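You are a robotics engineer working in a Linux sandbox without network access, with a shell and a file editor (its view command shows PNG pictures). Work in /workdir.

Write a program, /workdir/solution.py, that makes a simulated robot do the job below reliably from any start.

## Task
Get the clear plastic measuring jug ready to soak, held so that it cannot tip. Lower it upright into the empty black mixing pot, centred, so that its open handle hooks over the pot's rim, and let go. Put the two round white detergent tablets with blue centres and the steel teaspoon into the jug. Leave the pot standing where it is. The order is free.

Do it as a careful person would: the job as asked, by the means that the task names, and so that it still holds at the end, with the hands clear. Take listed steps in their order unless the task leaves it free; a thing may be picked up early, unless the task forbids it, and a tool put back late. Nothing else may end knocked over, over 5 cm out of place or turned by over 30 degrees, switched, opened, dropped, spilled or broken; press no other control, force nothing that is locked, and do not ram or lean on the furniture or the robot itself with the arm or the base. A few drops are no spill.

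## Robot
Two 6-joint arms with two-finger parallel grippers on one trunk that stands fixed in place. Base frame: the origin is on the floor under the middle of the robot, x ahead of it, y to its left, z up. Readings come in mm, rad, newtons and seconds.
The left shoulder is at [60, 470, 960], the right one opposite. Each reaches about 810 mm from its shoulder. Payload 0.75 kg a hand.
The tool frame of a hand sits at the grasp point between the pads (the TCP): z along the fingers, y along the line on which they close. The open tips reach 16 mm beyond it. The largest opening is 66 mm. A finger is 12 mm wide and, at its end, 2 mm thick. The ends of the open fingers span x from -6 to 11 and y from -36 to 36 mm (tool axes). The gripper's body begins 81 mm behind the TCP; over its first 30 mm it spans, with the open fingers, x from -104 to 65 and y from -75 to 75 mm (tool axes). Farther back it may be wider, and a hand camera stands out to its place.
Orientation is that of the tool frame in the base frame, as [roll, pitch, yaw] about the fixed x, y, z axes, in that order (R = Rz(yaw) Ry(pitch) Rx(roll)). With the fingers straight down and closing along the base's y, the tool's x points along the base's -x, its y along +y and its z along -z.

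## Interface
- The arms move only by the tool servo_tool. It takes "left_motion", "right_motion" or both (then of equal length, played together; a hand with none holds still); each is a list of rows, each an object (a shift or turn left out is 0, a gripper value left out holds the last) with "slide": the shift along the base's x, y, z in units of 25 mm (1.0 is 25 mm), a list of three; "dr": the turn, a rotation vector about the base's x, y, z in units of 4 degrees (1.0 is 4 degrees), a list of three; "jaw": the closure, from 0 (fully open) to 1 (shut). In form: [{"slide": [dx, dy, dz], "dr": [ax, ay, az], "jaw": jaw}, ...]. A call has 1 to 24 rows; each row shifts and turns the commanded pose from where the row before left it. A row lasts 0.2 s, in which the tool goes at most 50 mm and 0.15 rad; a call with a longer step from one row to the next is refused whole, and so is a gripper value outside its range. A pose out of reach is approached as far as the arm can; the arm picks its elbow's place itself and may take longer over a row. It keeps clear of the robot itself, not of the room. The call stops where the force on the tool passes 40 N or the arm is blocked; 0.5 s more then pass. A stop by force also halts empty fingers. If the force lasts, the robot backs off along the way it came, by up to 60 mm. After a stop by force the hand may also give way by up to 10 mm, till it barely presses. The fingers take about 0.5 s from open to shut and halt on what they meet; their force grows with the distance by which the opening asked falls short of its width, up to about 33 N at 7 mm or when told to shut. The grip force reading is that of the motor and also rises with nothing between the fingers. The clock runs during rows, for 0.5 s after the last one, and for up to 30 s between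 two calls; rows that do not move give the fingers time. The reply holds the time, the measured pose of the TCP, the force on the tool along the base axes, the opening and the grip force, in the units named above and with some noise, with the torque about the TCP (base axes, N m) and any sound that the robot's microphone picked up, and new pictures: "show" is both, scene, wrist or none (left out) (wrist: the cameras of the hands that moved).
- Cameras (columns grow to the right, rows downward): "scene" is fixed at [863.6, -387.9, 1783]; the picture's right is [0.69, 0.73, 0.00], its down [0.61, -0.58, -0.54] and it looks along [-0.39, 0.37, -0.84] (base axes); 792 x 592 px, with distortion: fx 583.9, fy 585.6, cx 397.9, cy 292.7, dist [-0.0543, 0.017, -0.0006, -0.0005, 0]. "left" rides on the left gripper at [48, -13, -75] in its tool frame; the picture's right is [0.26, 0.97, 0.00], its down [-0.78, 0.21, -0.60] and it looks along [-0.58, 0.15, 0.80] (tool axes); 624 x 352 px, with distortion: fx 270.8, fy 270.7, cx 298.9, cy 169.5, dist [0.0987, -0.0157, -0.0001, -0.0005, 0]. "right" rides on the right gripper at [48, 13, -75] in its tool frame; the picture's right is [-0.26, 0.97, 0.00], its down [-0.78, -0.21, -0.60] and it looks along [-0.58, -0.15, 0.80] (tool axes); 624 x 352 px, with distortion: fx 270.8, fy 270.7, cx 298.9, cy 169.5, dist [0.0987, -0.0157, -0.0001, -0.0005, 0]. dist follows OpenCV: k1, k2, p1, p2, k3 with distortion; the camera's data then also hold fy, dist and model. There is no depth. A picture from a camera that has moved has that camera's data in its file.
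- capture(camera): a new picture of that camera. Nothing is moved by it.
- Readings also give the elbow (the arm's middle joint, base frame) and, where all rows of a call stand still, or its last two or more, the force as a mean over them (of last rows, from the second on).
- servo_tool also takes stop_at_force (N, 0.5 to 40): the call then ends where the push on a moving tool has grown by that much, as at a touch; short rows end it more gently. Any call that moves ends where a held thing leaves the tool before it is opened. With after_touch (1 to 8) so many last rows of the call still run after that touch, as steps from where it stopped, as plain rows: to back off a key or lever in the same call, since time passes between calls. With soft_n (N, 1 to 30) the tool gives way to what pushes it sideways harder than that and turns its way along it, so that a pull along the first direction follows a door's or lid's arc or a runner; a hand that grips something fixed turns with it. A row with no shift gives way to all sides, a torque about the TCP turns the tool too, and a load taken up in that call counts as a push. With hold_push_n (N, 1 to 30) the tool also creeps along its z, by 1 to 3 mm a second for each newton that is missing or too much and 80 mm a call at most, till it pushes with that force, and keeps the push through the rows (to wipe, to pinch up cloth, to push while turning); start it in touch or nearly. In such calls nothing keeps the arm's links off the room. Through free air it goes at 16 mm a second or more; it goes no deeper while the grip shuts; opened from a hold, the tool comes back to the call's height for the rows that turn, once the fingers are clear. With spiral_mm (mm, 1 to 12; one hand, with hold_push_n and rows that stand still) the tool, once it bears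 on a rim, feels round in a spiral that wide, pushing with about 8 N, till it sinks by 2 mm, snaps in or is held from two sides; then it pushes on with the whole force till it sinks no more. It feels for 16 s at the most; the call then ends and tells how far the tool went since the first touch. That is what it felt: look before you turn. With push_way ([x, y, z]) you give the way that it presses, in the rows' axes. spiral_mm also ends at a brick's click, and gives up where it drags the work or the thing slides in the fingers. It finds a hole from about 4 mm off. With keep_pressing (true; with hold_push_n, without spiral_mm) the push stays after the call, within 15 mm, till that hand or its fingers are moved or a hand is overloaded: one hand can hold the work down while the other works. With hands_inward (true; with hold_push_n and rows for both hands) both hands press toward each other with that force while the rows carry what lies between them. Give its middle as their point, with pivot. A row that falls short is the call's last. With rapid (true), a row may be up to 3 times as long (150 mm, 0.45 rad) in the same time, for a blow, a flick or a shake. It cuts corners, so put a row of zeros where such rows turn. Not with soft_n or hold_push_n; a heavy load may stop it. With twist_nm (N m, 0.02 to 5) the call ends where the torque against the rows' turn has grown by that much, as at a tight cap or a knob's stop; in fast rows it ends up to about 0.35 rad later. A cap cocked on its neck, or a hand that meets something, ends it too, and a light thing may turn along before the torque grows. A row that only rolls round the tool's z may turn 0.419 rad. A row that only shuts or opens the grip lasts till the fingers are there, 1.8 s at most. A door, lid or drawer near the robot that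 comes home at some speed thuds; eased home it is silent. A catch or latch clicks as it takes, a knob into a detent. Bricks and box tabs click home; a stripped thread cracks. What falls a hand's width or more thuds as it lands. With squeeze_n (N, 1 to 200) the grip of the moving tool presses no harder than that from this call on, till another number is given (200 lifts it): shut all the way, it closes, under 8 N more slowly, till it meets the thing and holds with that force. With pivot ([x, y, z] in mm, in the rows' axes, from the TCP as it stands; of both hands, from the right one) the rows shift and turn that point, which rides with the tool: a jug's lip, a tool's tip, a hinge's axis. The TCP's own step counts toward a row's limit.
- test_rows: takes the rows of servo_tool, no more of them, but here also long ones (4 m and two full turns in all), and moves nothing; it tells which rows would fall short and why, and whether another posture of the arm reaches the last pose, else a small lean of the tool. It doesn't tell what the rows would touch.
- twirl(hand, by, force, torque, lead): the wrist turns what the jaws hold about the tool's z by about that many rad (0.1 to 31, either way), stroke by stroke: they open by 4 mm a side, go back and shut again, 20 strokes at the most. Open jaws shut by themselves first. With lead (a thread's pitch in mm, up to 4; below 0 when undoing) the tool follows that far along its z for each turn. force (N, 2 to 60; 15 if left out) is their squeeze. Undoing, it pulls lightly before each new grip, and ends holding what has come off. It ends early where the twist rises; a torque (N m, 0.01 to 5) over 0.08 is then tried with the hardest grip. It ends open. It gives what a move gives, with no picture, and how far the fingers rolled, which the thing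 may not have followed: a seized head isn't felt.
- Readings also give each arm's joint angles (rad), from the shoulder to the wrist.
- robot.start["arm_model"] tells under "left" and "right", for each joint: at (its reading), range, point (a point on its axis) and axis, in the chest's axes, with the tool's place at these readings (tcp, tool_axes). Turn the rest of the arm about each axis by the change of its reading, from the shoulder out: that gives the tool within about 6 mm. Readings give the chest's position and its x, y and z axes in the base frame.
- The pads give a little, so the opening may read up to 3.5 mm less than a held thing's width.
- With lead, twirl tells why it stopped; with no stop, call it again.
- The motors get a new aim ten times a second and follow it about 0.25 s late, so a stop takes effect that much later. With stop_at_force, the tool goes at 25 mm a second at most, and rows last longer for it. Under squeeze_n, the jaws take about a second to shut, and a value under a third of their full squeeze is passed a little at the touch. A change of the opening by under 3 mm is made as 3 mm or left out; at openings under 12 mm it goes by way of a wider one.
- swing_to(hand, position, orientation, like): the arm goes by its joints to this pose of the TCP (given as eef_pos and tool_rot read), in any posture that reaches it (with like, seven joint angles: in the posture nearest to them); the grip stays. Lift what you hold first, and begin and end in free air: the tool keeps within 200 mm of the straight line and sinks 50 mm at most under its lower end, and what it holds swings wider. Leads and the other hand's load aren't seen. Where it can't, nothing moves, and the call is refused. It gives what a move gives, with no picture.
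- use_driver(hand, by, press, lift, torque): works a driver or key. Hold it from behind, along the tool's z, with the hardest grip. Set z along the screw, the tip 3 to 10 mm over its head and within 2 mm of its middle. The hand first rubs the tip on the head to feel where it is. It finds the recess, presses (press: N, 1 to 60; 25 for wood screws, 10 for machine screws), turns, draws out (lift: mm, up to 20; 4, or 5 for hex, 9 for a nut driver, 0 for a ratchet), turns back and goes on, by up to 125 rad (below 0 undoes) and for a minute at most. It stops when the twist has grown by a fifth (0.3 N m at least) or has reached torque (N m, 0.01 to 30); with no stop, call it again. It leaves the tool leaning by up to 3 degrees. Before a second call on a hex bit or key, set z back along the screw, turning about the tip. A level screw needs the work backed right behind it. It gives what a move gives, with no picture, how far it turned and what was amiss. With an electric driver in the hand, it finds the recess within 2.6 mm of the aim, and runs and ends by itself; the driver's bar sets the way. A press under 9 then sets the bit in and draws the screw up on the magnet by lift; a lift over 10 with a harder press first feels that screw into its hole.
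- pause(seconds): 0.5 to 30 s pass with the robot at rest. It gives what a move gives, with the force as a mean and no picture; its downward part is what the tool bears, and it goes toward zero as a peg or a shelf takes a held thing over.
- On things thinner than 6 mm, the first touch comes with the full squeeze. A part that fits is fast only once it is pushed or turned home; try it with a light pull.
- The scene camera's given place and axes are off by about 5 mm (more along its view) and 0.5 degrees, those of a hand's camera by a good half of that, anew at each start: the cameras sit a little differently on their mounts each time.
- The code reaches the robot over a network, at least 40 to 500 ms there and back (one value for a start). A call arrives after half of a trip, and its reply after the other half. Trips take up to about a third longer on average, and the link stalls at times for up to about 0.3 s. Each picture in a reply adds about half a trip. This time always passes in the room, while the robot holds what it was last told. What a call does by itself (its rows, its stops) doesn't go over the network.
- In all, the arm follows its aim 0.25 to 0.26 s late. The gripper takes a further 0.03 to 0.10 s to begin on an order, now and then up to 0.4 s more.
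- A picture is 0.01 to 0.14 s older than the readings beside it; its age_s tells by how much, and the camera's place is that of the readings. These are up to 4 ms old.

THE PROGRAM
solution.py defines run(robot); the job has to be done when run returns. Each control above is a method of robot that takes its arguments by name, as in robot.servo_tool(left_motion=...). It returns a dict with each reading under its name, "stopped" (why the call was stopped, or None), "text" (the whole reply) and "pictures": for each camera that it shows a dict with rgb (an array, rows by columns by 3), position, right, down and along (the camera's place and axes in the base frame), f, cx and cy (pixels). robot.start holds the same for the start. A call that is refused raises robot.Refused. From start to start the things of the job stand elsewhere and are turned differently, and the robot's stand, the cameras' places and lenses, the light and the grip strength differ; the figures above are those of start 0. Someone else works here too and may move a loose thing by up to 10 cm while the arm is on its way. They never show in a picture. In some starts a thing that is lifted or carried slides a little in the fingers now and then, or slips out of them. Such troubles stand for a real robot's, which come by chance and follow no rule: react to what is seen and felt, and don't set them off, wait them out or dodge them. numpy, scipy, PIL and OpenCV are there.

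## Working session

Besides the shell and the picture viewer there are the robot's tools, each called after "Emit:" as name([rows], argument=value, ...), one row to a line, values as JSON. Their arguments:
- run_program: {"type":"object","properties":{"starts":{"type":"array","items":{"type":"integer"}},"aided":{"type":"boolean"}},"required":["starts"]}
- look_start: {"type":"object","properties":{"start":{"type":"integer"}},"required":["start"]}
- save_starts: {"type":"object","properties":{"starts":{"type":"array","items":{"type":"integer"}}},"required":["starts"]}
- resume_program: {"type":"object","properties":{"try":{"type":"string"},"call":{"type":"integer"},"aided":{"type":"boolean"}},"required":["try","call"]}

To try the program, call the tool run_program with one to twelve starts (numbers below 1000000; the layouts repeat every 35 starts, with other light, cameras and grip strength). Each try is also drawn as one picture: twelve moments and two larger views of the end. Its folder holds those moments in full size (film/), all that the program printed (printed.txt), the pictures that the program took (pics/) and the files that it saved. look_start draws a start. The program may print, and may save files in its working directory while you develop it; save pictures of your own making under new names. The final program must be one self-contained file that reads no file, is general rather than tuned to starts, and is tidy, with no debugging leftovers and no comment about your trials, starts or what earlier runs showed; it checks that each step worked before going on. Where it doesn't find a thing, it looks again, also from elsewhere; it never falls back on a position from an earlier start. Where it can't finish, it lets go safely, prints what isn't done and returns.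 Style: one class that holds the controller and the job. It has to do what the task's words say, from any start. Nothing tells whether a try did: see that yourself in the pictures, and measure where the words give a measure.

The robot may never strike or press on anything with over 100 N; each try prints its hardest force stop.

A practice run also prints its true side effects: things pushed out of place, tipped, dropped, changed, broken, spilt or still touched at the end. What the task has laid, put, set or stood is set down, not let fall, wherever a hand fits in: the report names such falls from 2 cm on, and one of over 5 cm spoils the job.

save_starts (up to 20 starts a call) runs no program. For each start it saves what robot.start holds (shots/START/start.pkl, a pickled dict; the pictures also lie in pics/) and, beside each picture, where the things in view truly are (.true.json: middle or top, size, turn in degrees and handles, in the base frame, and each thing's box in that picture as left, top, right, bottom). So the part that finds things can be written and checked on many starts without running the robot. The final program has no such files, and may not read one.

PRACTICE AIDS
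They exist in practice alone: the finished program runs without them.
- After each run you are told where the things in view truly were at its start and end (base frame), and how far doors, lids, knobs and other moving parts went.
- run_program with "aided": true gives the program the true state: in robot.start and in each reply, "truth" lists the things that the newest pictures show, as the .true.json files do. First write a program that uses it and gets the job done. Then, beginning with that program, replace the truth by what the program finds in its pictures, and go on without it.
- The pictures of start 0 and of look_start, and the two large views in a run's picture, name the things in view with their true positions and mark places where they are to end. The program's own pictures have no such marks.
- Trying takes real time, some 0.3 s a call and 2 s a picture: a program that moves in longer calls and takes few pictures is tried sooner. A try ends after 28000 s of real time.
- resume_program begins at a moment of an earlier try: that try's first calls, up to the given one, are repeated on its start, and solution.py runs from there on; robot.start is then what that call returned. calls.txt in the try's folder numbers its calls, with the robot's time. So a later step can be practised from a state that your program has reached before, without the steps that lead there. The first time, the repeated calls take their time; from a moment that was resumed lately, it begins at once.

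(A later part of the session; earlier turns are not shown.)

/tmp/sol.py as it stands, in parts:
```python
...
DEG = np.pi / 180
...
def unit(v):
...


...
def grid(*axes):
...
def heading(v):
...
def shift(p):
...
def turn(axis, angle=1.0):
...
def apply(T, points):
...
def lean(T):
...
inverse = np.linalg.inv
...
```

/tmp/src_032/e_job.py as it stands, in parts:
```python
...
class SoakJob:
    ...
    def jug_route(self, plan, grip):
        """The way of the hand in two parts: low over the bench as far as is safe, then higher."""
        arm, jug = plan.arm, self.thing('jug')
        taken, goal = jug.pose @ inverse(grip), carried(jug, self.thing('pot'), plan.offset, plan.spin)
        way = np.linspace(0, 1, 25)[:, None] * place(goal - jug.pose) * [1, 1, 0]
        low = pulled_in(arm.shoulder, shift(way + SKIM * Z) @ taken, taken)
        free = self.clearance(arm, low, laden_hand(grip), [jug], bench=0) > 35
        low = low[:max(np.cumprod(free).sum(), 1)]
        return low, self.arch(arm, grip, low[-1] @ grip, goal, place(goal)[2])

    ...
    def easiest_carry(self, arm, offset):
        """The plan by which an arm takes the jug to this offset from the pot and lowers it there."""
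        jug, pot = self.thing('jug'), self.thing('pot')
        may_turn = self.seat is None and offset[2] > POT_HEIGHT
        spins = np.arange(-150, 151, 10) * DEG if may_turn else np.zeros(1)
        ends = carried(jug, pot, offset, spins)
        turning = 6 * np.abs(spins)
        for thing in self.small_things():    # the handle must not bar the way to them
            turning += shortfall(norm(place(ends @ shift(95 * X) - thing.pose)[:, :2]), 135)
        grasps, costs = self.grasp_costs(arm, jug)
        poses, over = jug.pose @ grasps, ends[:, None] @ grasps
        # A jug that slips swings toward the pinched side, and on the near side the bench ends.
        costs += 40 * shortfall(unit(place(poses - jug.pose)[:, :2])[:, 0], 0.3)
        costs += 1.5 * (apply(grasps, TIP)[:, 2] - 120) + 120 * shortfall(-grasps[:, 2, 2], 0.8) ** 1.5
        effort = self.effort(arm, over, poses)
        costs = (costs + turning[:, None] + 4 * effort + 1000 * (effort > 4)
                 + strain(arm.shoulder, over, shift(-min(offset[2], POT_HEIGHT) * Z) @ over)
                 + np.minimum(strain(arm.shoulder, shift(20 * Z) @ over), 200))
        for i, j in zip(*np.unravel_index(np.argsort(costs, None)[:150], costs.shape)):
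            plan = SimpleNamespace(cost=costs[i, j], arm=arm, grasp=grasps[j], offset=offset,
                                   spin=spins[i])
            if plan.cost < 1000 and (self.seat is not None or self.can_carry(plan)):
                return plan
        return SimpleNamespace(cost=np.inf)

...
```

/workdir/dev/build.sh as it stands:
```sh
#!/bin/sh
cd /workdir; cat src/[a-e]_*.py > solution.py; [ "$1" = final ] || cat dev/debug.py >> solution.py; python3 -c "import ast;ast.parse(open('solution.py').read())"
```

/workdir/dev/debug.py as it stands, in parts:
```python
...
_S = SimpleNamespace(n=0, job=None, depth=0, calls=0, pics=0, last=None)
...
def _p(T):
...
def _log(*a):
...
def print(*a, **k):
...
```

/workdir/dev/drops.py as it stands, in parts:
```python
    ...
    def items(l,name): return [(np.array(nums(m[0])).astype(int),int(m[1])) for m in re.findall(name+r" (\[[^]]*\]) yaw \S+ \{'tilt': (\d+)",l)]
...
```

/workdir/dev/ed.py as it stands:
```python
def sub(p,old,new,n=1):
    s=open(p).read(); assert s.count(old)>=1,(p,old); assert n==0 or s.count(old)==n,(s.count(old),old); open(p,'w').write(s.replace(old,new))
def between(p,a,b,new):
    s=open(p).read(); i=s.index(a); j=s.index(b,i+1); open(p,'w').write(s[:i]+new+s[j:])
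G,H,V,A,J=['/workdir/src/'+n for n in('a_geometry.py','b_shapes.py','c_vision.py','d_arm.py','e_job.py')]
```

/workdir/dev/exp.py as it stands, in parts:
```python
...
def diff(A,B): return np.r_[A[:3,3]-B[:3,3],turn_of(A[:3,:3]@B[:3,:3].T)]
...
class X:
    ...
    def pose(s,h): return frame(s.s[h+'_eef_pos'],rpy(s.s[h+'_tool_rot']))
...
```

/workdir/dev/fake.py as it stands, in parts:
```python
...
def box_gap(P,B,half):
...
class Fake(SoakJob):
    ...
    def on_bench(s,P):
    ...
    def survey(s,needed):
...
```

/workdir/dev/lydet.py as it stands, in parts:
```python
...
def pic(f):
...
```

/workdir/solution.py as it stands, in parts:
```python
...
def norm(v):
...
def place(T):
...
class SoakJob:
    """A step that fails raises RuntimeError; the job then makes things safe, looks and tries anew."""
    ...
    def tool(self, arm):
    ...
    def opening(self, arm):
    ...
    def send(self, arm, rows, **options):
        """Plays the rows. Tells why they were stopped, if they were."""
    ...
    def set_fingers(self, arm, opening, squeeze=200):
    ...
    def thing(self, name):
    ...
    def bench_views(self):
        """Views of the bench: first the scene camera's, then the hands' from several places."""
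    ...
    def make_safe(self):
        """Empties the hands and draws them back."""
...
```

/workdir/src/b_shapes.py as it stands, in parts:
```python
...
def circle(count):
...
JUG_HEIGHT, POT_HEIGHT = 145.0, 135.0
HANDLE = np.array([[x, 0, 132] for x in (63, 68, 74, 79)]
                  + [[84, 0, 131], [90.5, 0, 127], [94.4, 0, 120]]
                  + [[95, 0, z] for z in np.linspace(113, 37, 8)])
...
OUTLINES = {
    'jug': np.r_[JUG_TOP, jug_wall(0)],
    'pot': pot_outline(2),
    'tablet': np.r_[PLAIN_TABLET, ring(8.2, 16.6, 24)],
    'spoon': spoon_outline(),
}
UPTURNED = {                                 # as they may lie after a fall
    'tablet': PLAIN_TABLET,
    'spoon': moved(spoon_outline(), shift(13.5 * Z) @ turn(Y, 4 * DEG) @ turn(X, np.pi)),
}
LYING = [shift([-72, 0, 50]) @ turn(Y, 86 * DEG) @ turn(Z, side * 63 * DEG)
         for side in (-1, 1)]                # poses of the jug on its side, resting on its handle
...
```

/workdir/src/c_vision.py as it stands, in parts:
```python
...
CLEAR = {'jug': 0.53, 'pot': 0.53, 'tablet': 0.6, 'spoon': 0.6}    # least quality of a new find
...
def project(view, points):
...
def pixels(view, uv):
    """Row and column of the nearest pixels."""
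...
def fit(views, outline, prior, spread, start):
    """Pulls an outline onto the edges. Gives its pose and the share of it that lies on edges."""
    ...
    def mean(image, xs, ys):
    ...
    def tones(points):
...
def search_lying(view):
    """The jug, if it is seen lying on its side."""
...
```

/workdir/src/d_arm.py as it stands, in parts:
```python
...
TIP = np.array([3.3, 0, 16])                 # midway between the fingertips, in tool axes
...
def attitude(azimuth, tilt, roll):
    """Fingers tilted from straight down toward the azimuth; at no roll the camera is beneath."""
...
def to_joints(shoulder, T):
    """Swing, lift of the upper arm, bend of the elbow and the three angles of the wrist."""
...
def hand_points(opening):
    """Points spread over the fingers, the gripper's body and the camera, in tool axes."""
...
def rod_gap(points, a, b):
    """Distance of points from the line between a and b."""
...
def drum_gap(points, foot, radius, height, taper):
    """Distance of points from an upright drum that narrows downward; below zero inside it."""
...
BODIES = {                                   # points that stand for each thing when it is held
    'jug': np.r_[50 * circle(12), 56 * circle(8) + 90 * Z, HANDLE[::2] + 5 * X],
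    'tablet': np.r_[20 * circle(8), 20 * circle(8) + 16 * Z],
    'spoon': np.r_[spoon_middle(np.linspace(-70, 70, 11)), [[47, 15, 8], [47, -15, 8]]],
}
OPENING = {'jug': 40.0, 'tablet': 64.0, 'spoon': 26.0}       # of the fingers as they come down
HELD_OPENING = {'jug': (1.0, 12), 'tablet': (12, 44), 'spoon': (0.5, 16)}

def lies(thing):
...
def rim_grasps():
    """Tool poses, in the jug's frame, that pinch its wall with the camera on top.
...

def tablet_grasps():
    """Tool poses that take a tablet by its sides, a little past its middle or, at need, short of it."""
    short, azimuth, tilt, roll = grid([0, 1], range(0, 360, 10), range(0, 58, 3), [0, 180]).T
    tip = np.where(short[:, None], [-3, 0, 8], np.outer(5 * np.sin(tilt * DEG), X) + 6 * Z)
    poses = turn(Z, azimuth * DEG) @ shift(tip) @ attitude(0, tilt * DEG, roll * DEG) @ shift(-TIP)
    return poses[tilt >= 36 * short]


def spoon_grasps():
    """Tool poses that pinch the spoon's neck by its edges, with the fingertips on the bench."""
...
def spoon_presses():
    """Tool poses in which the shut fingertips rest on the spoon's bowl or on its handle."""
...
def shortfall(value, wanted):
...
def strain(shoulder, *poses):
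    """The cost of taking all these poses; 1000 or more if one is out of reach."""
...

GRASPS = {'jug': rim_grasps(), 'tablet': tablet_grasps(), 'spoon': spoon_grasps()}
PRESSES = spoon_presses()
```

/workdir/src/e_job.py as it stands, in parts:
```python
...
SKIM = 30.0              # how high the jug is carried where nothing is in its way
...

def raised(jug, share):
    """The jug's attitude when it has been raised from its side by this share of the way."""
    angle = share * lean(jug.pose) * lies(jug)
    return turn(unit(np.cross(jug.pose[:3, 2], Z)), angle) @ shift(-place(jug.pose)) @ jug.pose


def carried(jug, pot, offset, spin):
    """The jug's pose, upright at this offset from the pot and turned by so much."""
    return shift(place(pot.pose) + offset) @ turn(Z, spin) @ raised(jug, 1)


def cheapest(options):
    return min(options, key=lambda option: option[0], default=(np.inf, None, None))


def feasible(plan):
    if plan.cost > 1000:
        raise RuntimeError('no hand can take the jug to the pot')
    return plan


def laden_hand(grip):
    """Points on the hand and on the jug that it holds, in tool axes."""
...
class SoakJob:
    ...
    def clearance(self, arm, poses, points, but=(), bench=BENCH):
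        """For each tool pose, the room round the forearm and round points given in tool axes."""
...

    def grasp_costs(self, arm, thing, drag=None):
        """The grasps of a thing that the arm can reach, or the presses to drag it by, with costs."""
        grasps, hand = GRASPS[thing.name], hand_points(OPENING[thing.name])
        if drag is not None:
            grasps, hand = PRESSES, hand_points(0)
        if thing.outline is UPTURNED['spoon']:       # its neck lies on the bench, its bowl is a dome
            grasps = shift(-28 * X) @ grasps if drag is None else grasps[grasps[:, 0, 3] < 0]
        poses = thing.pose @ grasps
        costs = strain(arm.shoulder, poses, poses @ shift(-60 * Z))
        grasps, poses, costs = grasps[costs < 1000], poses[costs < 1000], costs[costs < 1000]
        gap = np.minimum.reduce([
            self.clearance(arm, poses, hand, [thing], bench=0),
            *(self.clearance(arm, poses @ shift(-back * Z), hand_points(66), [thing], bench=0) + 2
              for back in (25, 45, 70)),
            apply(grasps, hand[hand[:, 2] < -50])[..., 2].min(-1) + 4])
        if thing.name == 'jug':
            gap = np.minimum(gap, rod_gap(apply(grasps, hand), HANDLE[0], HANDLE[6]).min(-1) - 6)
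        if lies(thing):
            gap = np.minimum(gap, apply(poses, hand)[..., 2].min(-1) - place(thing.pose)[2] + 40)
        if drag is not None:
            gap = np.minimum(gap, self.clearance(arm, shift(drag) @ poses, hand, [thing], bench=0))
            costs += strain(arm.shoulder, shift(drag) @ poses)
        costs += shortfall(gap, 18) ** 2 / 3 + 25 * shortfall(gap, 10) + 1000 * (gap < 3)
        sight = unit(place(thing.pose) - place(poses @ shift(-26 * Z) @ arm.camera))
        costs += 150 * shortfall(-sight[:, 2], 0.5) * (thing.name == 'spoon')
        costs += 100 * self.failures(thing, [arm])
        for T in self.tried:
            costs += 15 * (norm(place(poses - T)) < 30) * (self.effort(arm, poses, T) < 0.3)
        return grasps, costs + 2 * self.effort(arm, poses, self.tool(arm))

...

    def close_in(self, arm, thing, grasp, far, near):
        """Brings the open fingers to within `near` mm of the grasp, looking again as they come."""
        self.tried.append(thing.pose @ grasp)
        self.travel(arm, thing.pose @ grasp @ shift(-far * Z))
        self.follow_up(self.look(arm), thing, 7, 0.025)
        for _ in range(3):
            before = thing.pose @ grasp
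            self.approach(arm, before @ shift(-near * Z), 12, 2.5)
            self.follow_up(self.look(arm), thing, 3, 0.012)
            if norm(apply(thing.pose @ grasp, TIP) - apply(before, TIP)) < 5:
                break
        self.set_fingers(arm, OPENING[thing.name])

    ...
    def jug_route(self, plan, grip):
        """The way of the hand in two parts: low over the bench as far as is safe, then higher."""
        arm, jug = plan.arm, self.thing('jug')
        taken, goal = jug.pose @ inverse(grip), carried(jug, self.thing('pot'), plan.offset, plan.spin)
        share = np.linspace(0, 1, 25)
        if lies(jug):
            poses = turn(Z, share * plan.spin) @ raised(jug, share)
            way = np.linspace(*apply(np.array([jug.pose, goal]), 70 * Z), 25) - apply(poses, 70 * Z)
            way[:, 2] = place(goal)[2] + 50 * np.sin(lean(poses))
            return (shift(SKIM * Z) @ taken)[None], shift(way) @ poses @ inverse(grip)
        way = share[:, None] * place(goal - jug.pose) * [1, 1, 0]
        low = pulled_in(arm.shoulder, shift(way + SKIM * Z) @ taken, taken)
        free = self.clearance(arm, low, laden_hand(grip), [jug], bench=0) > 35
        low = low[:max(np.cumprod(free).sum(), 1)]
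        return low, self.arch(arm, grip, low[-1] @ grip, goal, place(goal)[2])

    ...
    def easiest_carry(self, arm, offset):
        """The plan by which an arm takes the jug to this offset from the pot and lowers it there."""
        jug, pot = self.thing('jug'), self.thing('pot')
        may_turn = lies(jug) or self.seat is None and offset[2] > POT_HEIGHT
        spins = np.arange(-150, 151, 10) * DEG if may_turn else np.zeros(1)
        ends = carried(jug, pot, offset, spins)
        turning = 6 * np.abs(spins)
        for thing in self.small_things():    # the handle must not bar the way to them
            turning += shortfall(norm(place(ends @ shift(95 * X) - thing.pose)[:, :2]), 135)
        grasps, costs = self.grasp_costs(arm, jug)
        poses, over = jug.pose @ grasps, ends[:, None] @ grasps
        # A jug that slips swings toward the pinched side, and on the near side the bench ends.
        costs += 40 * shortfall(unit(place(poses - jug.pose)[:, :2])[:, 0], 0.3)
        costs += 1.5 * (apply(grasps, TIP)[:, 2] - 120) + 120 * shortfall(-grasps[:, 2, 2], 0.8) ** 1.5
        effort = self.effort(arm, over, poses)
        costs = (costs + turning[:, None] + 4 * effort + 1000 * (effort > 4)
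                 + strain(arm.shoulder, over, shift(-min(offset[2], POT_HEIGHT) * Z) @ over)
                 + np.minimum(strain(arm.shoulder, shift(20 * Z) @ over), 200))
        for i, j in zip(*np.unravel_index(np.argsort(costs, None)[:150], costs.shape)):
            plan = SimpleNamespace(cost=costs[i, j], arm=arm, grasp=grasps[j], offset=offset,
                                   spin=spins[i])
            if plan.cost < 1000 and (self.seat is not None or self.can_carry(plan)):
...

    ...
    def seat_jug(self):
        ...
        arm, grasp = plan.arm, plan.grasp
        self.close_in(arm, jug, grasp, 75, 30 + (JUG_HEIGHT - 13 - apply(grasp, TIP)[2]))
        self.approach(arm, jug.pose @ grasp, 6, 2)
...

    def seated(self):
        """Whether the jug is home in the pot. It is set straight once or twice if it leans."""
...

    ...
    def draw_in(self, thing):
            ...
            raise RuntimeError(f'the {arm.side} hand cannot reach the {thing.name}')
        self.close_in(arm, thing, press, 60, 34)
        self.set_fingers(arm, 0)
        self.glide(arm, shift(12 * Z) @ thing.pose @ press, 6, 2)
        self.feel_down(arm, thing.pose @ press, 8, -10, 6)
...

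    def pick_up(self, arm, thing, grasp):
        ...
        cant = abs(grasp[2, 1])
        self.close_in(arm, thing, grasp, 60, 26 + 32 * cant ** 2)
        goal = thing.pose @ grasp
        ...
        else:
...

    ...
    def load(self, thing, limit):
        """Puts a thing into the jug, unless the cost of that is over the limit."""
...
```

```bash
cd /workdir; cat > dev/tipjug.py <<'E'

# ======== DEV ONLY: lets the jug fall on the pot's rim on purpose, to practise the recovery
_rng = np.random.default_rng()
_STOP_AFTER = True
_go0 = SoakJob.go_through
_S.jugdrops = 1
def _go(self, arm, poses, pace):
    if arm.held and arm.held.name == 'jug' and len(poses) > 30 and _S.jugdrops:
        _S.jugdrops -= 1
        d = norm(place(poses @ arm.grip - self.thing('pot').pose)[:, :2])
        n = int(np.argmax(d < _rng.uniform(85, 118)))
        _go0(self, arm, poses[:n + 1], pace)
        self.send(arm, [{'jaw': 1 - (self.opening(arm) + 4) / 66}, {}, {}, {}])
        self.set_fingers(arm, 20)
        _log('DROPPED', arm.held.name, d[n], 'jug at', _p(self.tool(arm) @ arm.grip))
        if _STOP_AFTER:
            self.make_safe()
            for k, v in zip(range(3), self.bench_views()): pass
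            raise SystemExit
        raise RuntimeError('dropped on purpose')
    return _go0(self, arm, poses, pace)
SoakJob.go_through = _go
_run0 = run
def run(robot):
    try: _run0(robot)
    except SystemExit: pass
E
sh dev/build.sh; cat dev/tipjug.py >> solution.py
```

```text
(no output)
```

Emit:
run_program(starts=[0,3,6,9,12,15,18,21], aided=true)

```text
start 0: the program ran to its end; ended at 70 s after 32 calls; force stops 0; side effects: water jug tipped; picture: runs/035_start0/film.png
truly, at the start (base frame, mm): measuring jug middle [549.0, 142.0, 932.0], turned -129.0 degrees; mixing pot middle [358.0, 16.0, 927.0], turned 127.0 degrees; detergent tablet middle [643.0, -92.0, 868.0], turned 45.0 degrees; detergent tablet middle [519.0, -119.0, 868.0], turned -168.0 degrees; teaspoon middle [635.0, -246.0, 867.0], turned 149.0 degrees
truly, at the end (base frame, mm): measuring jug middle [578.0, -12.0, 908.0], turned -81.0 degrees; mixing pot middle [353.0, 11.0, 927.0], turned 125.0 degrees; detergent tablet middle [676.0, -126.0, 868.0], turned 81.0 degrees; detergent tablet middle [519.0, -119.0, 868.0], turned -168.0 degrees; teaspoon middle [635.0, -246.0, 867.0], turned 149.0 degrees; vice jaw middle [618.0, -457.0, 813.0], slid to -2.0 (shut -2.0, open 55.0)
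truly, parts that move: front right carcass screw slides from -1 (shut) to 23 (open) mm: 0 at the start, 0 to 0 on the way, 0 at the end; back right carcass screw slides from -1 (shut) to 23 (open) mm: 0 at the start, 0 to 0 on the way, 0 at the end; vice jaw slides from -2 (shut) to 55 (open) mm: -2 at the start, -2 to -2 on the way, -2 at the end

start 3: the program ran to its end; ended at 69 s after 31 calls; force stops 0; side effects: none; picture: runs/035_start3/film.png
truly, at the start (base frame, mm): measuring jug middle [573.0, 109.0, 932.0], turned 126.0 degrees; mixing pot middle [371.0, 6.0, 927.0], turned -72.0 degrees; detergent tablet middle [643.0, -92.0, 868.0], turned 45.0 degrees; detergent tablet middle [537.0, -182.0, 868.0], turned -122.0 degrees; teaspoon middle [721.0, -240.0, 867.0], turned -29.0 degrees
truly, at the end (base frame, mm): measuring jug middle [456.0, 39.0, 932.0], turned 147.0 degrees; mixing pot middle [336.0, -11.0, 927.0], turned -72.0 degrees; detergent tablet middle [643.0, -92.0, 868.0], turned 45.0 degrees; detergent tablet middle [537.0, -182.0, 868.0], turned -122.0 degrees; teaspoon middle [721.0, -240.0, 867.0], turned -29.0 degrees; vice jaw middle [618.0, -457.0, 813.0], slid to -2.0 (shut -2.0, open 55.0); vice handle middle [533.0, -542.0, 777.0], turned to 0.0 degrees (shut 0.0, open 4900.0)
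truly, parts that move: front right carcass screw slides from -1 (shut) to 23 (open) mm: 0 at the start, 0 to 0 on the way, 0 at the end; back right carcass screw slides from -1 (shut) to 23 (open) mm: 0 at the start, 0 to 0 on the way, 0 at the end; front left carcass screw slides from -1 (shut) to 23 (open) mm: 0 at the start, 0 to 0 on the way, 0 at the end; vice jaw slides from -2 (shut) to 55 (open) mm: -2 at the start, -2 to -2 on the way, -2 at the end; vice handle turns from 0 (shut) to 4900 (open) degrees: 0 at the start, 0 to 0 on the way, 0 at the end

start 6: the program ran to its end; ended at 49 s after 26 calls; force stops 0; side effects: water jug tipped; picture: runs/035_start6/film.png
truly, at the start (base frame, mm): measuring jug middle [526.0, 196.0, 932.0], turned 85.0 degrees; mixing pot middle [369.0, 61.0, 927.0], turned -125.0 degrees; detergent tablet middle [643.0, -92.0, 868.0], turned 45.0 degrees; detergent tablet middle [546.0, -137.0, 868.0], turned -58.0 degrees; teaspoon middle [674.0, -267.0, 867.0], turned -43.0 degrees
truly, at the end (base frame, mm): measuring jug middle [561.0, 79.0, 908.0], turned 180.0 degrees; mixing pot middle [370.0, 61.0, 927.0], turned -125.0 degrees; detergent tablet middle [643.0, -92.0, 868.0], turned 45.0 degrees; detergent tablet middle [546.0, -137.0, 868.0], turned -58.0 degrees; teaspoon middle [674.0, -267.0, 867.0], turned -43.0 degrees; vice jaw middle [618.0, -457.0, 813.0], slid to -2.0 (shut -2.0, open 55.0)
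truly, parts that move: front right carcass screw slides from -1 (shut) to 23 (open) mm: 0 at the start, 0 to 0 on the way, 0 at the end; vice jaw slides from -2 (shut) to 55 (open) mm: -2 at the start, -2 to -2 on the way, -2 at the end

start 9: the program ran to its end; ended at 58 s after 28 calls; force stops 0; side effects: water jug tipped; picture: runs/035_start9/film.png
truly, at the start (base frame, mm): measuring jug middle [570.0, 145.0, 932.0], turned 179.0 degrees; mixing pot middle [393.0, -16.0, 927.0], turned -21.0 degrees; detergent tablet middle [643.0, -92.0, 868.0], turned 45.0 degrees; detergent tablet middle [540.0, -75.0, 868.0], turned -156.0 degrees; teaspoon middle [578.0, -216.0, 867.0], turned -125.0 degrees
truly, at the end (base frame, mm): measuring jug middle [562.0, 273.0, 908.0], turned 121.0 degrees; mixing pot middle [394.0, -16.0, 927.0], turned -21.0 degrees; detergent tablet middle [643.0, -92.0, 868.0], turned 45.0 degrees; detergent tablet middle [540.0, -75.0, 868.0], turned -156.0 degrees; teaspoon middle [578.0, -216.0, 867.0], turned -125.0 degrees; vice jaw middle [618.0, -457.0, 813.0], slid to -2.0 (shut -2.0, open 55.0); vice handle middle [533.0, -542.0, 777.0], turned to 0.0 degrees (shut 0.0, open 4900.0)
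truly, parts that move: front right carcass screw slides from -1 (shut) to 23 (open) mm: 0 at the start, 0 to 0 on the way, 0 at the end; back right carcass screw slides from -1 (shut) to 23 (open) mm: 0 at the start, 0 to 0 on the way, 0 at the end; vice jaw slides from -2 (shut) to 55 (open) mm: -2 at the start, -2 to -2 on the way, -2 at the end; vice handle turns from 0 (shut) to 4900 (open) degrees: 0 at the start, 0 to 0 on the way, 0 at the end

start 12: the program ran to its end; ended at 363 s after 197 calls; force stops 0; side effects: none; picture: runs/035_start12/film.png
truly, at the start (base frame, mm): measuring jug middle [592.0, 264.0, 932.0], turned -35.0 degrees; mixing pot middle [380.0, 223.0, 927.0], turned -139.0 degrees; detergent tablet middle [643.0, 120.0, 868.0], turned 45.0 degrees; detergent tablet middle [444.0, 102.0, 868.0], turned -82.0 degrees; teaspoon middle [587.0, -1.0, 867.0], turned -176.0 degrees
truly, at the end (base frame, mm): measuring jug middle [372.0, 207.0, 952.0], turned -109.0 degrees; mixing pot middle [377.0, 224.0, 927.0], turned -136.0 degrees; detergent tablet middle [365.0, 195.0, 903.0], turned 140.0 degrees; teaspoon middle [384.0, 225.0, 933.0], turned 74.0 degrees
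truly, parts that move: front right carcass screw slides from -1 (shut) to 23 (open) mm: 0 at the start, 0 to 0 on the way, 0 at the end; back right carcass screw slides from -1 (shut) to 23 (open) mm: 0 at the start, 0 to 0 on the way, 0 at the end; vice jaw slides from -2 (shut) to 55 (open) mm: -2 at the start, -2 to -2 on the way, -2 at the end; vice handle turns from 0 (shut) to 4900 (open) degrees: 0 at the start, 0 to 0 on the way, 0 at the end; sealant gun rod slides from -1 (shut) to 70 (open) mm: -0 at the start, -0 to -0 on the way, -0 at the end
Trouble: stopped in row 10 (left hand): the held thing left the tool; the commanded pose is now the measured one
Trouble: the tablet is not where it was
Done: the jug stands in the pot, with both tablets and the teaspoon in it.

start 15: the program ran to its end; ended at 60 s after 28 calls; force stops 0; side effects: water jug tipped; picture: runs/035_start15/film.png
truly, at the start (base frame, mm): measuring jug middle [597.0, 145.0, 932.0], turned 48.0 degrees; mixing pot middle [443.0, -11.0, 927.0], turned -39.0 degrees; detergent tablet middle [643.0, -92.0, 868.0], turned 45.0 degrees; detergent tablet middle [528.0, -135.0, 868.0], turned -157.0 degrees; teaspoon middle [574.0, -259.0, 867.0], turned 127.0 degrees
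truly, at the end (base frame, mm): measuring jug middle [674.0, 23.0, 908.0], turned 57.0 degrees; mixing pot middle [439.0, -13.0, 927.0], turned -39.0 degrees; detergent tablet middle [643.0, -92.0, 868.0], turned 45.0 degrees; detergent tablet middle [528.0, -135.0, 868.0], turned -157.0 degrees; teaspoon middle [574.0, -259.0, 867.0], turned 127.0 degrees; vice jaw middle [618.0, -457.0, 813.0], slid to -2.0 (shut -2.0, open 55.0)
truly, parts that move: front right carcass screw slides from -1 (shut) to 23 (open) mm: 0 at the start, 0 to 0 on the way, 0 at the end; front left carcass screw slides from -1 (shut) to 23 (open) mm: 0 at the start, 0 to 0 on the way, 0 at the end; vice jaw slides from -2 (shut) to 55 (open) mm: -2 at the start, -2 to -2 on the way, -2 at the end; vice handle turns from 0 (shut) to 4900 (open) degrees: 0 at the start, 0 to 0 on the way, 0 at the end

start 18: the program ran to its end; ended at 75 s after 28 calls; force stops 0; side effects: water jug tipped; picture: runs/035_start18/film.png
truly, at the start (base frame, mm): measuring jug middle [541.0, 75.0, 932.0], turned 21.0 degrees; mixing pot middle [403.0, -85.0, 927.0], turned -121.0 degrees; detergent tablet middle [643.0, -233.0, 868.0], turned 45.0 degrees; detergent tablet middle [607.0, -370.0, 868.0], turned -56.0 degrees; teaspoon middle [707.0, -284.0, 867.0], turned -122.0 degrees
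truly, at the end (base frame, mm): measuring jug middle [533.0, 320.0, 48.0], turned 1.0 degrees; mixing pot middle [401.0, -83.0, 927.0], turned -123.0 degrees; detergent tablet middle [643.0, -233.0, 868.0], turned 45.0 degrees; detergent tablet middle [607.0, -370.0, 868.0], turned -56.0 degrees; teaspoon middle [707.0, -284.0, 867.0], turned -122.0 degrees; front right carcass screw middle [756.0, -51.0, 1023.0], slid to 0.0 (shut -1.0, open 23.0)
truly, parts that move: front right carcass screw slides from -1 (shut) to 23 (open) mm: 0 at the start, 0 to 0 on the way, 0 at the end

start 21: the program ran to its end; ended at 59 s after 30 calls; force stops 0; side effects: water jug tipped; picture: runs/035_start21/film.png
truly, at the start (base frame, mm): measuring jug middle [599.0, 147.0, 932.0], turned 66.0 degrees; mixing pot middle [382.0, 16.0, 927.0], turned -133.0 degrees; detergent tablet middle [643.0, -92.0, 868.0], turned 45.0 degrees; detergent tablet middle [515.0, -93.0, 868.0], turned 149.0 degrees; teaspoon middle [713.0, -193.0, 867.0], turned 142.0 degrees
truly, at the end (base frame, mm): measuring jug middle [642.0, 215.0, 908.0], turned 124.0 degrees; mixing pot middle [382.0, 16.0, 927.0], turned -133.0 degrees; detergent tablet middle [643.0, -92.0, 868.0], turned 45.0 degrees; detergent tablet middle [515.0, -93.0, 868.0], turned 149.0 degrees; teaspoon middle [713.0, -193.0, 867.0], turned 142.0 degrees; vice jaw middle [618.0, -457.0, 813.0], slid to -2.0 (shut -2.0, open 55.0)
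truly, parts that move: front right carcass screw slides from -1 (shut) to 23 (open) mm: 0 at the start, 0 to 0 on the way, 0 at the end; back right carcass screw slides from -1 (shut) to 23 (open) mm: 0 at the start, 0 to 0 on the way, 0 at the end; vice jaw slides from -2 (shut) to 55 (open) mm: -2 at the start, -2 to -2 on the way, -2 at the end
```

```bash
cd /workdir; cat > dev/lydet2.py <<'E'
exec(open('/workdir/dev/lydet.py').read().split("if __name__")[0])
CLEAR['jug']=0.3; R=[]
for f in sys.argv[2:]:
    v=pic(f); R.append((f,[(x.pose,x.quality) for x in search_lying(v)]))
pickle.dump(R,open(sys.argv[1],'wb'))
E
F=""; for s in 0 6 9 15 21; do F="$F $(ls runs/035_start$s/pics/*.png | tail -3 | tr '\n' ' ')"; done; echo $F | wc -w
python3 dev/lydet2.py /tmp/lyA.pkl $F runs/028_start145/pics/025_scene.png runs/028_start145/pics/0[23][0-9]_{left,right}.png & python3 dev/lydet2.py /tmp/lyB.pkl runs/032_start143/pics/0[4-7]*_{left,right}.png shots/{1,4,7,22,25,2,5,8,11,14,17,20}/pics/000_scene.png; wait
cat > dev/lyfeat.py <<'E'
exec(open('/workdir/dev/lydet.py').read().split("if __name__")[0])
TR={'035_start0':(578,-12),'035_start6':(561,79),'035_start9':(562,273),'035_start15':(674,23),'035_start21':(642,215),'028_start145':(520,67),'032_start143':(542,289)}
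for f,r in pickle.load(open('/tmp/lyA.pkl','rb'))+pickle.load(open('/tmp/lyB.pkl','rb')):
    v=pic(f); t=TR.get(f.split('/')[1],(0,0)); out=[]; seen=[]
    for T,q in r:
        m=apply(T,72*Z)[:2]; true=norm(m-t)<45
        if (q<0.5 and not true) or any(norm(m-s)<20 for s in seen): continue
        seen.append(m)
        w=pixels(v,project(v,apply(T,grid([-25,0,25],[-25,0,25],[20,50,80,110]))))
        tn=v.tones[w][v.free[w]>0]; wood=np.percentile(v.tones[...,1][v.bright],10)
        sight=unit(apply(T,145*Z)-v.eye)@T[:3,2]
        out.append(f"{'TRUE' if true else 'no'} q{q:.2f} h{heading(T[:3,2])/DEG:.0f} blue{np.median(tn[:,1])-wood:.2f}±{np.ptp(np.percentile(tn[:,1],[15,85])):.2f} l±{np.ptp(np.percentile(tn[:,0],[15,85])):.2f} s{abs(sight):.2f}" if len(tn) else 'hid')
    print(f.split('/')[1][-8:],f[-9:-4],' | '.join(out))
E
python3 dev/lyfeat.py
```

```text
15
5_start0 scene TRUE q0.66 h7 blue0.11±0.04 l±0.06 s0.23
5_start0 _left 
5_start0 right 
5_start6 scene TRUE q0.69 h91 blue0.19±0.04 l±0.09 s0.01 | TRUE q0.44 h91 blue0.17±0.05 l±0.11 s0.01
5_start6 _left TRUE q0.62 h91 blue0.07±0.04 l±0.10 s0.46
5_start6 right 
5_start9 scene TRUE q0.53 h33 blue0.18±0.04 l±0.07 s0.15 | no q0.51 h-135 blue0.07±0.23 l±0.27 s0.01
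5_start9 _left 
5_start9 right 
_start15 scene TRUE q0.68 h-32 blue0.15±0.03 l±0.04 s0.35 | TRUE q0.49 h-124 blue0.14±0.18 l±0.17 s0.02 | TRUE q0.44 h64 blue0.14±0.15 l±0.05 s0.01
_start15 _left TRUE q0.60 h-33 blue0.10±0.04 l±0.10 s0.83
_start15 right TRUE q0.55 h-34 blue0.21±0.07 l±0.13 s0.26
_start21 scene TRUE q0.65 h36 blue0.22±0.03 l±0.07 s0.43
_start21 _left 
_start21 right 
start145 scene TRUE q0.73 h97 blue0.22±0.06 l±0.06 s0.44
start145 _left 
start145 _left TRUE q0.63 h96 blue0.18±0.04 l±0.06 s0.38 | no q0.56 h-45 blue0.27±0.01 l±0.07 s0.13
start145 right 
start143 _left TRUE q0.54 h74 blue0.12±0.11 l±0.98 s0.28 | no q0.51 h55 blue0.03±0.05 l±0.18 s0.00
start143 _left 
start143 _left no q0.52 h-134 blue0.05±0.25 l±0.34 s0.00
start143 _left no q0.57 h35 blue0.31±0.01 l±0.02 s0.00
start143 right TRUE q0.47 h-18 blue0.26±0.09 l±0.29 s0.00
start143 right no q0.58 h126 blue0.18±0.01 l±0.03 s0.01 | no q0.53 h126 blue0.18±0.02 l±0.02 s0.01
start143 right 
start143 right no q0.58 h124 blue0.11±0.17 l±0.49 s0.01 | no q0.57 h125 blue0.13±0.02 l±0.04 s0.01
1 scene no q0.59 h45 blue0.27±0.04 l±0.29 s0.00 | no q0.58 h45 blue0.22±0.04 l±0.14 s0.01 | no q0.52 h17 blue0.20±0.21 l±0.41 s0.05 | no q0.52 h17 blue0.17±0.35 l±0.46 s0.05
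4 scene no q0.63 h-42 blue0.00±0.31 l±0.50 s0.12 | no q0.56 h149 blue0.11±0.29 l±0.54 s0.00 | no q0.55 h-43 blue0.00±0.37 l±0.48 s0.13 | no q0.55 h-33 blue0.30±0.40 l±0.47 s0.01
7 scene no q0.53 h-41 blue0.00±0.38 l±0.59 s0.08 | no q0.51 h150 blue0.17±0.37 l±0.64 s0.12
22 scene no q0.51 h154 blue0.03±0.29 l±0.59 s0.00
25 scene no q0.51 h-44 blue0.09±0.04 l±0.19 s0.00
2 scene 
5 scene 
8 scene 
11 scene 
14 scene no q0.61 h-45 blue0.34±0.03 l±0.28 s0.01
17 scene 
20 scene no q0.62 h-34 blue0.00±0.36 l±0.52 s0.01 | no q0.58 h-33 blue0.14±0.37 l±0.47 s0.02 | no q0.56 h151 blue0.11±0.32 l±0.48 s0.01 | no q0.50 h-35 blue0.29±0.39 l±0.28 s0.02
```

```bash
cd /workdir; cat > dev/lyfeat2.py <<'E'
exec(open('/workdir/dev/lydet.py').read().split("if __name__")[0])
TR={'035_start0':(578,-12,7),'035_start6':(561,79,91),'035_start9':(562,273,33),'035_start15':(674,23,-33),'035_start21':(642,215,36),'028_start145':(520,67,97),'032_start143':(542,289,74)}
O=OUTLINES['jug']; parts=[O[:56],O[56:86],O[86:118],O[118:]]; print([len(p) for p in parts])
rows=[]
for f,r in pickle.load(open('/tmp/lyA.pkl','rb'))+pickle.load(open('/tmp/lyB.pkl','rb')):
    v=pic(f); t=TR.get(f.split('/')[1],(0,0,0)); seen=[]
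    for T,q in r:
        m=apply(T,72*Z)[:2]; true=norm(m-t[:2])<45 and abs(heading(T[:3,2])/DEG-t[2])<10
        if (q<0.5 and not true) or any(norm(m-s)<20 for s in seen): continue
        seen.append(m); qs=[fit([v],p,T,np.zeros(6),T)[1] for p in parts]
        rows.append((true,q,*qs,np.mean(qs),np.mean(sorted(qs)[:2])))
R=np.array(rows,float); np.set_printoptions(precision=2)
print(R[R[:,0]==1][:,1:]); F=R[R[:,0]==0][:,1:]; print(len(F)); print(F[np.argsort(-F[:,-2])[:8]])
E
python3 dev/lyfeat2.py
```

```text
[56, 30, 32, 20]
[[0.66 0.65 0.75 0.53 0.74 0.67 0.59]
 [0.69 0.8  0.56 0.59 0.79 0.68 0.58]
 [0.44 0.52 0.34 0.37 0.48 0.43 0.36]
 [0.62 0.67 0.75 0.46 0.57 0.61 0.52]
 [0.53 0.45 0.46 0.57 0.75 0.56 0.46]
 [0.68 0.68 0.76 0.59 0.72 0.69 0.64]
 [0.6  0.49 0.64 0.64 0.81 0.65 0.56]
 [0.55 0.45 0.58 0.6  0.71 0.59 0.51]
 [0.65 0.5  0.75 0.57 0.74 0.64 0.53]
 [0.73 0.73 0.79 0.63 0.79 0.74 0.68]
 [0.63 0.68 0.45 0.68 0.68 0.62 0.57]
 [0.54 0.37 0.71 0.62 0.64 0.58 0.49]]
26
[[0.63 0.64 0.69 0.61 0.55 0.62 0.58]
 [0.62 0.83 0.6  0.35 0.52 0.57 0.43]
 [0.51 0.36 0.52 0.79 0.51 0.54 0.43]
 [0.57 0.84 0.44 0.32 0.54 0.54 0.38]
 [0.55 0.63 0.62 0.42 0.47 0.53 0.44]
 [0.58 0.8  0.47 0.32 0.51 0.53 0.39]
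 [0.58 0.75 0.51 0.01 0.82 0.52 0.26]
 [0.58 0.83 0.54 0.45 0.24 0.52 0.34]]
```

```bash
cd /workdir; python3 dev/jugslips.py 020 | cut -c1-110; ls -d runs/0[23]*_start* | cut -d/ -f2 | cut -d_ -f1 | uniq -c | tr '\n' ' '
```

```text
024_start90 row 24 w4.1 tilt 42 pinch -43 
024_start93 row 6  w7.6 tilt 57 pinch -105 radial 9 along -4 yaw -9 
026_start104 row 8  w4.1 tilt 36 pinch -118 thud
026_start109 row 7  w3.1 tilt 36 pinch 50 radial 75 along 19 yaw -6 
026_start111 row 8  w3.0 tilt 36 pinch 70 radial 98 along 12 yaw -15 
028_start110 row 8  w8.4 tilt 57 pinch 43 radial 36 along 22 yaw 8 
028_start110 row 8  w8.4 tilt 57 pinch 50 radial 46 along 15 yaw 1 
028_start110 row 6  w8.7 tilt 57 pinch 26 radial 18 along 5 yaw 14 
028_start110 row 7  w6.5 tilt 57 pinch 135 radial 44 along 25 yaw 3 
028_start110 row 10 w7.2 tilt 57 pinch 136 radial 57 along -1 yaw -8 
028_start121 row 7  w2.7 tilt 36 pinch -136 radial 65 along 11 yaw -4 
028_start145 row 8  w5.0 tilt 54 pinch -129 
029_start129 row 9  w3.5 tilt 48 pinch -142 radial 33 along 7 yaw 5 
032_start143 row 12 w5.5 tilt 36 pinch -58 
035_start12 row 10 w5.4 tilt 39 pinch 121 radial 119 along 20 yaw 3 
     12 020      12 021       8 022       8 023      12 024      12 025      12 026      12 027      12 028      12 029       4 030       3 031      12 032       1 033       1 034       8 035 
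```

```bash
cd /workdir; python3 - <<'E'
import sys; sys.path.insert(0,'dev')
from ed import *
# take the first attempt back out of the carrying code
sub(J,'''def raised(jug, share):
    """The jug's attitude when it has been raised from its side by this share of the way."""
    angle = share * lean(jug.pose) * lies(jug)
    return turn(unit(np.cross(jug.pose[:3, 2], Z)), angle) @ shift(-place(jug.pose)) @ jug.pose


def carried(jug, pot, offset, spin):
    """The jug's pose, upright at this offset from the pot and turned by so much."""
    return shift(place(pot.pose) + offset) @ turn(Z, spin) @ raised(jug, 1)
''','''def carried(jug, pot, offset, spin):
    """The jug's pose at this offset from the pot, turned by so much from how it stands."""
    return shift(place(pot.pose) + offset) @ turn(Z, spin) @ shift(-place(jug.pose)) @ jug.pose


def swept(jug, spot, spin, upright):
    """Poses that take the lying jug along the bench to a spot, turning and maybe raising it."""
    share = np.linspace(0, 1, 17)
    raising = turn(unit(np.cross(jug.pose[:3, 2], Z)), share * lean(jug.pose) * upright)
    poses = turn(Z, share * spin) @ raising @ shift(-place(jug.pose)) @ jug.pose
    way = np.linspace(apply(jug.pose, 70 * Z), spot, len(share)) - apply(poses, 70 * Z)
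    way[:, 2] = place(jug.pose)[2] - 50 * (1 - np.sin(lean(poses)))
    return shift(way) @ poses
''')
sub(J,'''        share = np.linspace(0, 1, 25)
        if lies(jug):
            poses = turn(Z, share * plan.spin) @ raised(jug, share)
            way = np.linspace(*apply(np.array([jug.pose, goal]), 70 * Z), 25) - apply(poses, 70 * Z)
            way[:, 2] = place(goal)[2] + 50 * np.sin(lean(poses))
            return (shift(SKIM * Z) @ taken)[None], shift(way) @ poses @ inverse(grip)
        way = share[:, None] * place(goal - jug.pose) * [1, 1, 0]
''','''        way = np.linspace(0, 1, 25)[:, None] * place(goal - jug.pose) * [1, 1, 0]
''')
sub(J,'''        may_turn = lies(jug) or self.seat is None and offset[2] > POT_HEIGHT
''','''        may_turn = self.seat is None and offset[2] > POT_HEIGHT
''')
sub(J,'''        if lies(jug):
            here = (apply(jug.pose, 70 * Z) - place(pot.pose)) * [1, 1, 0]
            plans = [self.easiest_carry(arm, offset + SKIM * Z)
                     for arm in self.arms for offset in np.linspace(here, self.jug_side, 4)[1:]]
            return feasible(min(plans, key=lambda plan: plan.cost))
''','')
i=open(J).read(); a=i.index('    def grasp_costs'); b=i.index('        costs += shortfall(gap, 18)')
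open(J,'w').write(i[:a]+'''    def grasp_costs(self, arm, thing, grasps, drag=0 * X):
        """Those of the grasps of a thing that the arm can reach and drag so far, with their costs."""
        hand = hand_points(OPENING[thing.name] * (not drag.any()))
        poses = thing.pose @ grasps
        costs = strain(arm.shoulder, poses, poses @ shift(-60 * Z), shift(drag) @ poses)
        bench = shift(place(thing.pose) - 50 * Z) if lies(thing) else thing.pose
        height = apply(inverse(bench) @ poses, hand[hand[:, 2] < -50])[..., 2].min(-1)
        grasps, poses, costs, height = (a[(costs < 1000) & (height > -1)]
                                        for a in (grasps, poses, costs, height))
        gap = np.minimum.reduce([
            height + 4, self.clearance(arm, shift(drag) @ poses, hand, [thing], bench=0),
            *(self.clearance(arm, poses @ shift(-back * Z), hand_points(66), [thing], bench=0) + 2
              for back in (25, 45, 70))])
'''+i[b:])
E
grep -n "grasp_costs\|PRESSES\|GRASPS" src/e_job.py
```

```text
427:    def grasp_costs(self, arm, thing, grasps, drag=0 * X):
580:        grasps, costs = self.grasp_costs(arm, jug)
749:            grasps, costs = self.grasp_costs(arm, thing)
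767:            options += [(cost, arm, press) for press, cost in zip(*self.grasp_costs(arm, thing, drag))]
```

```bash
cd /workdir; python3 - <<'E'
import sys; sys.path.insert(0,'dev')
from ed import *
i=open(J).read(); a=i.index('    def grasp_costs'); b=i.index('        costs += shortfall(gap, 18)')
open(J,'w').write(i[:a]+'''    def grasp_costs(self, arm, thing, kind, drag=None):
        """The grasps of this kind that the arm can reach on a thing, and what each costs."""
        grasps, hand = GRASPS[kind], hand_points(OPENING[kind])
        if thing.outline is UPTURNED['spoon']:       # its neck lies on the bench, its bowl is a dome
            grasps = grasps[grasps[:, 0, 3] < 0] if kind == 'press' else shift(-28 * X) @ grasps
        poses = thing.pose @ grasps
        costs = strain(arm.shoulder, poses, poses @ shift(-60 * Z))
        grasps, poses, costs = grasps[costs < 1000], poses[costs < 1000], costs[costs < 1000]
        bench = shift(place(thing.pose) - 50 * Z) if lies(thing) else thing.pose
        gap = np.minimum.reduce([
            self.clearance(arm, poses, hand, [thing], bench=0),
            *(self.clearance(arm, poses @ shift(-back * Z), hand_points(66), [thing], bench=0) + 2
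              for back in (25, 45, 70)),
            apply(inverse(bench) @ poses, hand[hand[:, 2] < -50])[..., 2].min(-1) + 4])
        if kind == 'jug':
            gap = np.minimum(gap, rod_gap(apply(grasps, hand), HANDLE[0], HANDLE[6]).min(-1) - 6)
        if kind == 'press':
            gap = np.minimum(gap, self.clearance(arm, shift(drag) @ poses, hand, [thing], bench=0))
            costs += strain(arm.shoulder, shift(drag) @ poses)
'''+i[b:])
sub(J,"self.grasp_costs(arm, jug)","self.grasp_costs(arm, jug, 'jug')")
sub(J,"self.grasp_costs(arm, thing)","self.grasp_costs(arm, thing, thing.name)")
sub(J,"""            options += [(cost, arm, press) for press, cost in zip(*self.grasp_costs(arm, thing, drag))]
""","""            presses, costs = self.grasp_costs(arm, thing, 'press', drag)
            options += [(cost, arm, press) for cost, press in zip(costs, presses)]
""")
sub(A,"""OPENING = {'jug': 40.0, 'tablet': 64.0, 'spoon': 26.0}       # of the fingers as they come down
HELD_OPENING = {'jug': (1.0, 12),""","""OPENING = {'jug': 40, 'handle': 28, 'tablet': 64, 'spoon': 26, 'press': 0}   # as the hand comes
HELD_OPENING = {'jug': (1.0, 20),""")
sub(A,'''GRASPS = {'jug': rim_grasps(), 'tablet': tablet_grasps(), 'spoon': spoon_grasps()}
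PRESSES = spoon_presses()
''','''GRASPS = {'jug': rim_grasps(), 'handle': handle_grasps(), 'tablet': tablet_grasps(),
          'spoon': spoon_grasps(), 'press': spoon_presses()}
''')
sub(A,'''def tablet_grasps():''','''def handle_grasps():
    """Tool poses, in the jug's frame, that pinch its handle from one side, clear of its wall."""
    side, cant, azimuth, tilt, roll = grid([-90, 90], range(-24, 25, 8), [-90, 90], range(0, 58, 6),
                                           [0, 180]).T * DEG
    poses = (shift([95, 0, 75]) @ turn(Z, cant) @ turn(X, side) @ attitude(azimuth, tilt, roll)
             @ shift(-TIP))
    points = apply(poses, hand_points(OPENING['handle']))
    return poses[drum_gap(points, 0 * Z, 59, JUG_HEIGHT, 0.067).min(-1) > 4]


def tablet_grasps():''')
sub(J,'''    def close_in(self, arm, thing, grasp, far, near):
        """Brings the open fingers to within `near` mm of the grasp, looking again as they come."""
        self.tried''','''    def close_in(self, arm, thing, kind, grasp, far, near):
        """Brings the open fingers to within `near` mm of the grasp, looking again as they come."""
        self.tried''')
sub(J,"self.set_fingers(arm, OPENING[thing.name])","self.set_fingers(arm, OPENING[kind])")
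sub(J,"self.close_in(arm, jug, grasp, 75,","self.close_in(arm, jug, 'jug', grasp, 75,")
sub(J,"""        self.close_in(arm, thing, press, 60, 34)
        self.set_fingers(arm, 0)
""","""        self.close_in(arm, thing, 'press', press, 60, 34)
""")
sub(J,"self.close_in(arm, thing, grasp, 60,","self.close_in(arm, thing, thing.name, grasp, 60,")
sub(J,'''    def seated(self):''','''    def plan_righting(self, arms):
        """The easiest plan to stand the lying jug up, or else to turn its mouth toward an arm."""
        jug, home = self.thing('jug'), place(self.thing('pot').pose) + self.jug_side
        nearest = min((arm.shoulder for arm in self.arms), key=lambda at: norm(at - home))
        plans = [SimpleNamespace(cost=np.inf)]
        for arm, kind in itertools.product(arms, ('jug', 'handle')):
            grasps, costs = self.grasp_costs(arm, jug, kind)
            keep = np.argsort(costs)[:200]
            for part, spin, upright in grid([0.3, 0.65, 1], range(-150, 151, 15), [0, kind == 'jug']):
                if not len(keep):
                    break
                spot = part * home + (1 - part) * apply(jug.pose, 70 * Z)
                path = swept(jug, spot, spin * DEG, upright)
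                poses = path[:, None] @ grasps[keep]
                steps = np.abs(np.diff(to_joints(arm.shoulder, poses), axis=0)).max((0, 2))
                total = costs[keep] + strain(arm.shoulder, *poses[1:]) + 1000 * (steps > 0.8)
                best = total.argmin()
                if total[best] > 1000:
                    continue
                room = self.clearance(arm, poses[3:, best], laden_hand(inverse(grasps[keep[best]])),
                                      [jug], bench=0).min()
                facing = unit(nearest - spot) @ path[-1, :3, 2]
                cost = (total[best] + 10 * shortfall(room, 12) + abs(spin) / 10 - 40 * part
                        + (1 - upright) * (400 - 200 * facing))
                plans.append(SimpleNamespace(cost=cost, arm=arm, kind=kind, grasp=grasps[keep[best]],
                                             moves=path @ inverse(jug.pose), path=path))
        return feasible(min(plans, key=lambda plan: plan.cost))

    def seated(self):''')
E
cat > dev/lymc.py <<'E'
"""planning with the jug lying at random. usage: a b n"""
import sys
exec(open('/workdir/dev/fake.py').read().split("if __name__")[0])
from collections import Counter
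C=Counter(); t0=time.time()
REAL={0:(578,-12,7),6:(561,79,91),9:(562,273,33),15:(674,23,-33),21:(642,215,36),5:(520,67,97),3:(542,289,74)}
for i in (range(int(sys.argv[1]),int(sys.argv[2])) if sys.argv[1]!='real' else REAL):
    j=Fake(i); j.survey({}); jug,pot=j.thing('jug'),j.thing('pot'); J0,P0=jug.pose,pot.pose; r=np.random.default_rng(i); out=[]
    j.jug_side=place(J0-P0)*[1,1,0]
    for k in range(int(sys.argv[3])):
        while True:
            a=r.uniform(0,6.28); d=r.uniform(0,160)*np.array([np.cos(a),np.sin(a),0]); h=r.uniform(-60,130); side=r.integers(2)
            if sys.argv[1]=='real': d=np.r_[REAL[i][:2],860]-place(J0); h=REAL[i][2]; side=k
            T=shift(place(J0)+d)@turn(Z,h*DEG)@LYING[side]
            P=apply(T,np.r_[BODIES['jug'],59*circle(12)+145*Z])
            if sys.argv[1]=='real' or j.gap(j.arms[0],P,[jug])>3 and box_gap(P,*j.box)>3 and j.on_bench(apply(T,[[0,0,10],[0,0,130],[60,0,70]])): break
        jug.pose=T; s=f'{(place(J0)+d)[:2].round().astype(int).tolist()}h{h:.0f}s{side} '
        for n in range(5):
            try: p=j.plan_righting(j.arms)
            except RuntimeError: C['fail']+=1; s+='FAIL'; break
            a,g=p.arm,p.grasp; path=p.path@g; bend=to_joints(a.shoulder,path)[:,2].min()
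            cg=min(box_gap(apply(q,laden_hand(inverse(g))),*j.box) for q in path); fg=min(apply(q,hand_points(28))[:,2].min() for q in path)-860
            jug.pose=p.path[-1]
            s+=f"{a.side[0]}{p.kind[0]} t{tilt(path[0]):.0f}>{tilt(path[-1]):.0f} b{bend:.2f} c{p.cost:.0f} fg{fg:.0f}"+(f" CG{cg:.0f}" if cg<5 else '')+(f" h{heading(jug.pose[:3,2])/DEG:.0f}, " if lies(jug) else '')
            if not lies(jug): C[f'n{n+1}']+=1; break
        else: C['loop']+=1
        if len(sys.argv)>4 or 'FAIL' in s or 'CG' in s or n>2: print(i,s,flush=True)
print(sorted(C.items()),time.time()-t0)
E
python3 dev/lymc.py real 0 2 v
```

```text
0 [578, -12]h7s0 rh t44>44 b0.68 c661 fg0 h7, rh t43>43 b0.57 c581 fg2 h7, rh t48>48 b0.65 c580 fg-0 h7, rh t50>50 b0.58 c594 fg-2 h7, rh t50>50 b0.54 c631 fg-2 h7, 
0 [578, -12]h7s1 lh t34>34 b0.92 c335 fg4 h67, lj t95>27 b0.99 c-33 fg17
6 [561, 79]h91s0 lj t56>36 b1.16 c-29 fg13
6 [561, 79]h91s1 lj t62>24 b0.79 c-31 fg33
9 [562, 273]h33s0 lj t83>57 b0.79 c-23 fg48
9 [562, 273]h33s1 lj t83>57 b0.79 c-23 fg48
15 [674, 23]h-33s0 rh t46>46 b0.62 c930 fg-1 h-18, rh t46>46 b0.62 c994 fg-1 h-18, rh t51>51 b0.54 c944 fg-2 h-18, FAIL
15 [674, 23]h-33s1 FAIL
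21 [642, 215]h36s0 FAIL
21 [642, 215]h36s1 lh t30>30 b0.71 c218 fg3 h141, lj t83>57 b0.84 c-29 fg48
5 [520, 67]h97s0 lj t84>27 b0.60 c4 fg46
5 [520, 67]h97s1 lj t79>30 b0.58 c10 fg55
3 [542, 289]h74s0 lj t40>57 b1.08 c-31 fg7
3 [542, 289]h74s1 lj t95>33 b0.86 c-31 fg20
[('fail', 3), ('loop', 1), ('n1', 8), ('n2', 2)] 23.467304706573486
```

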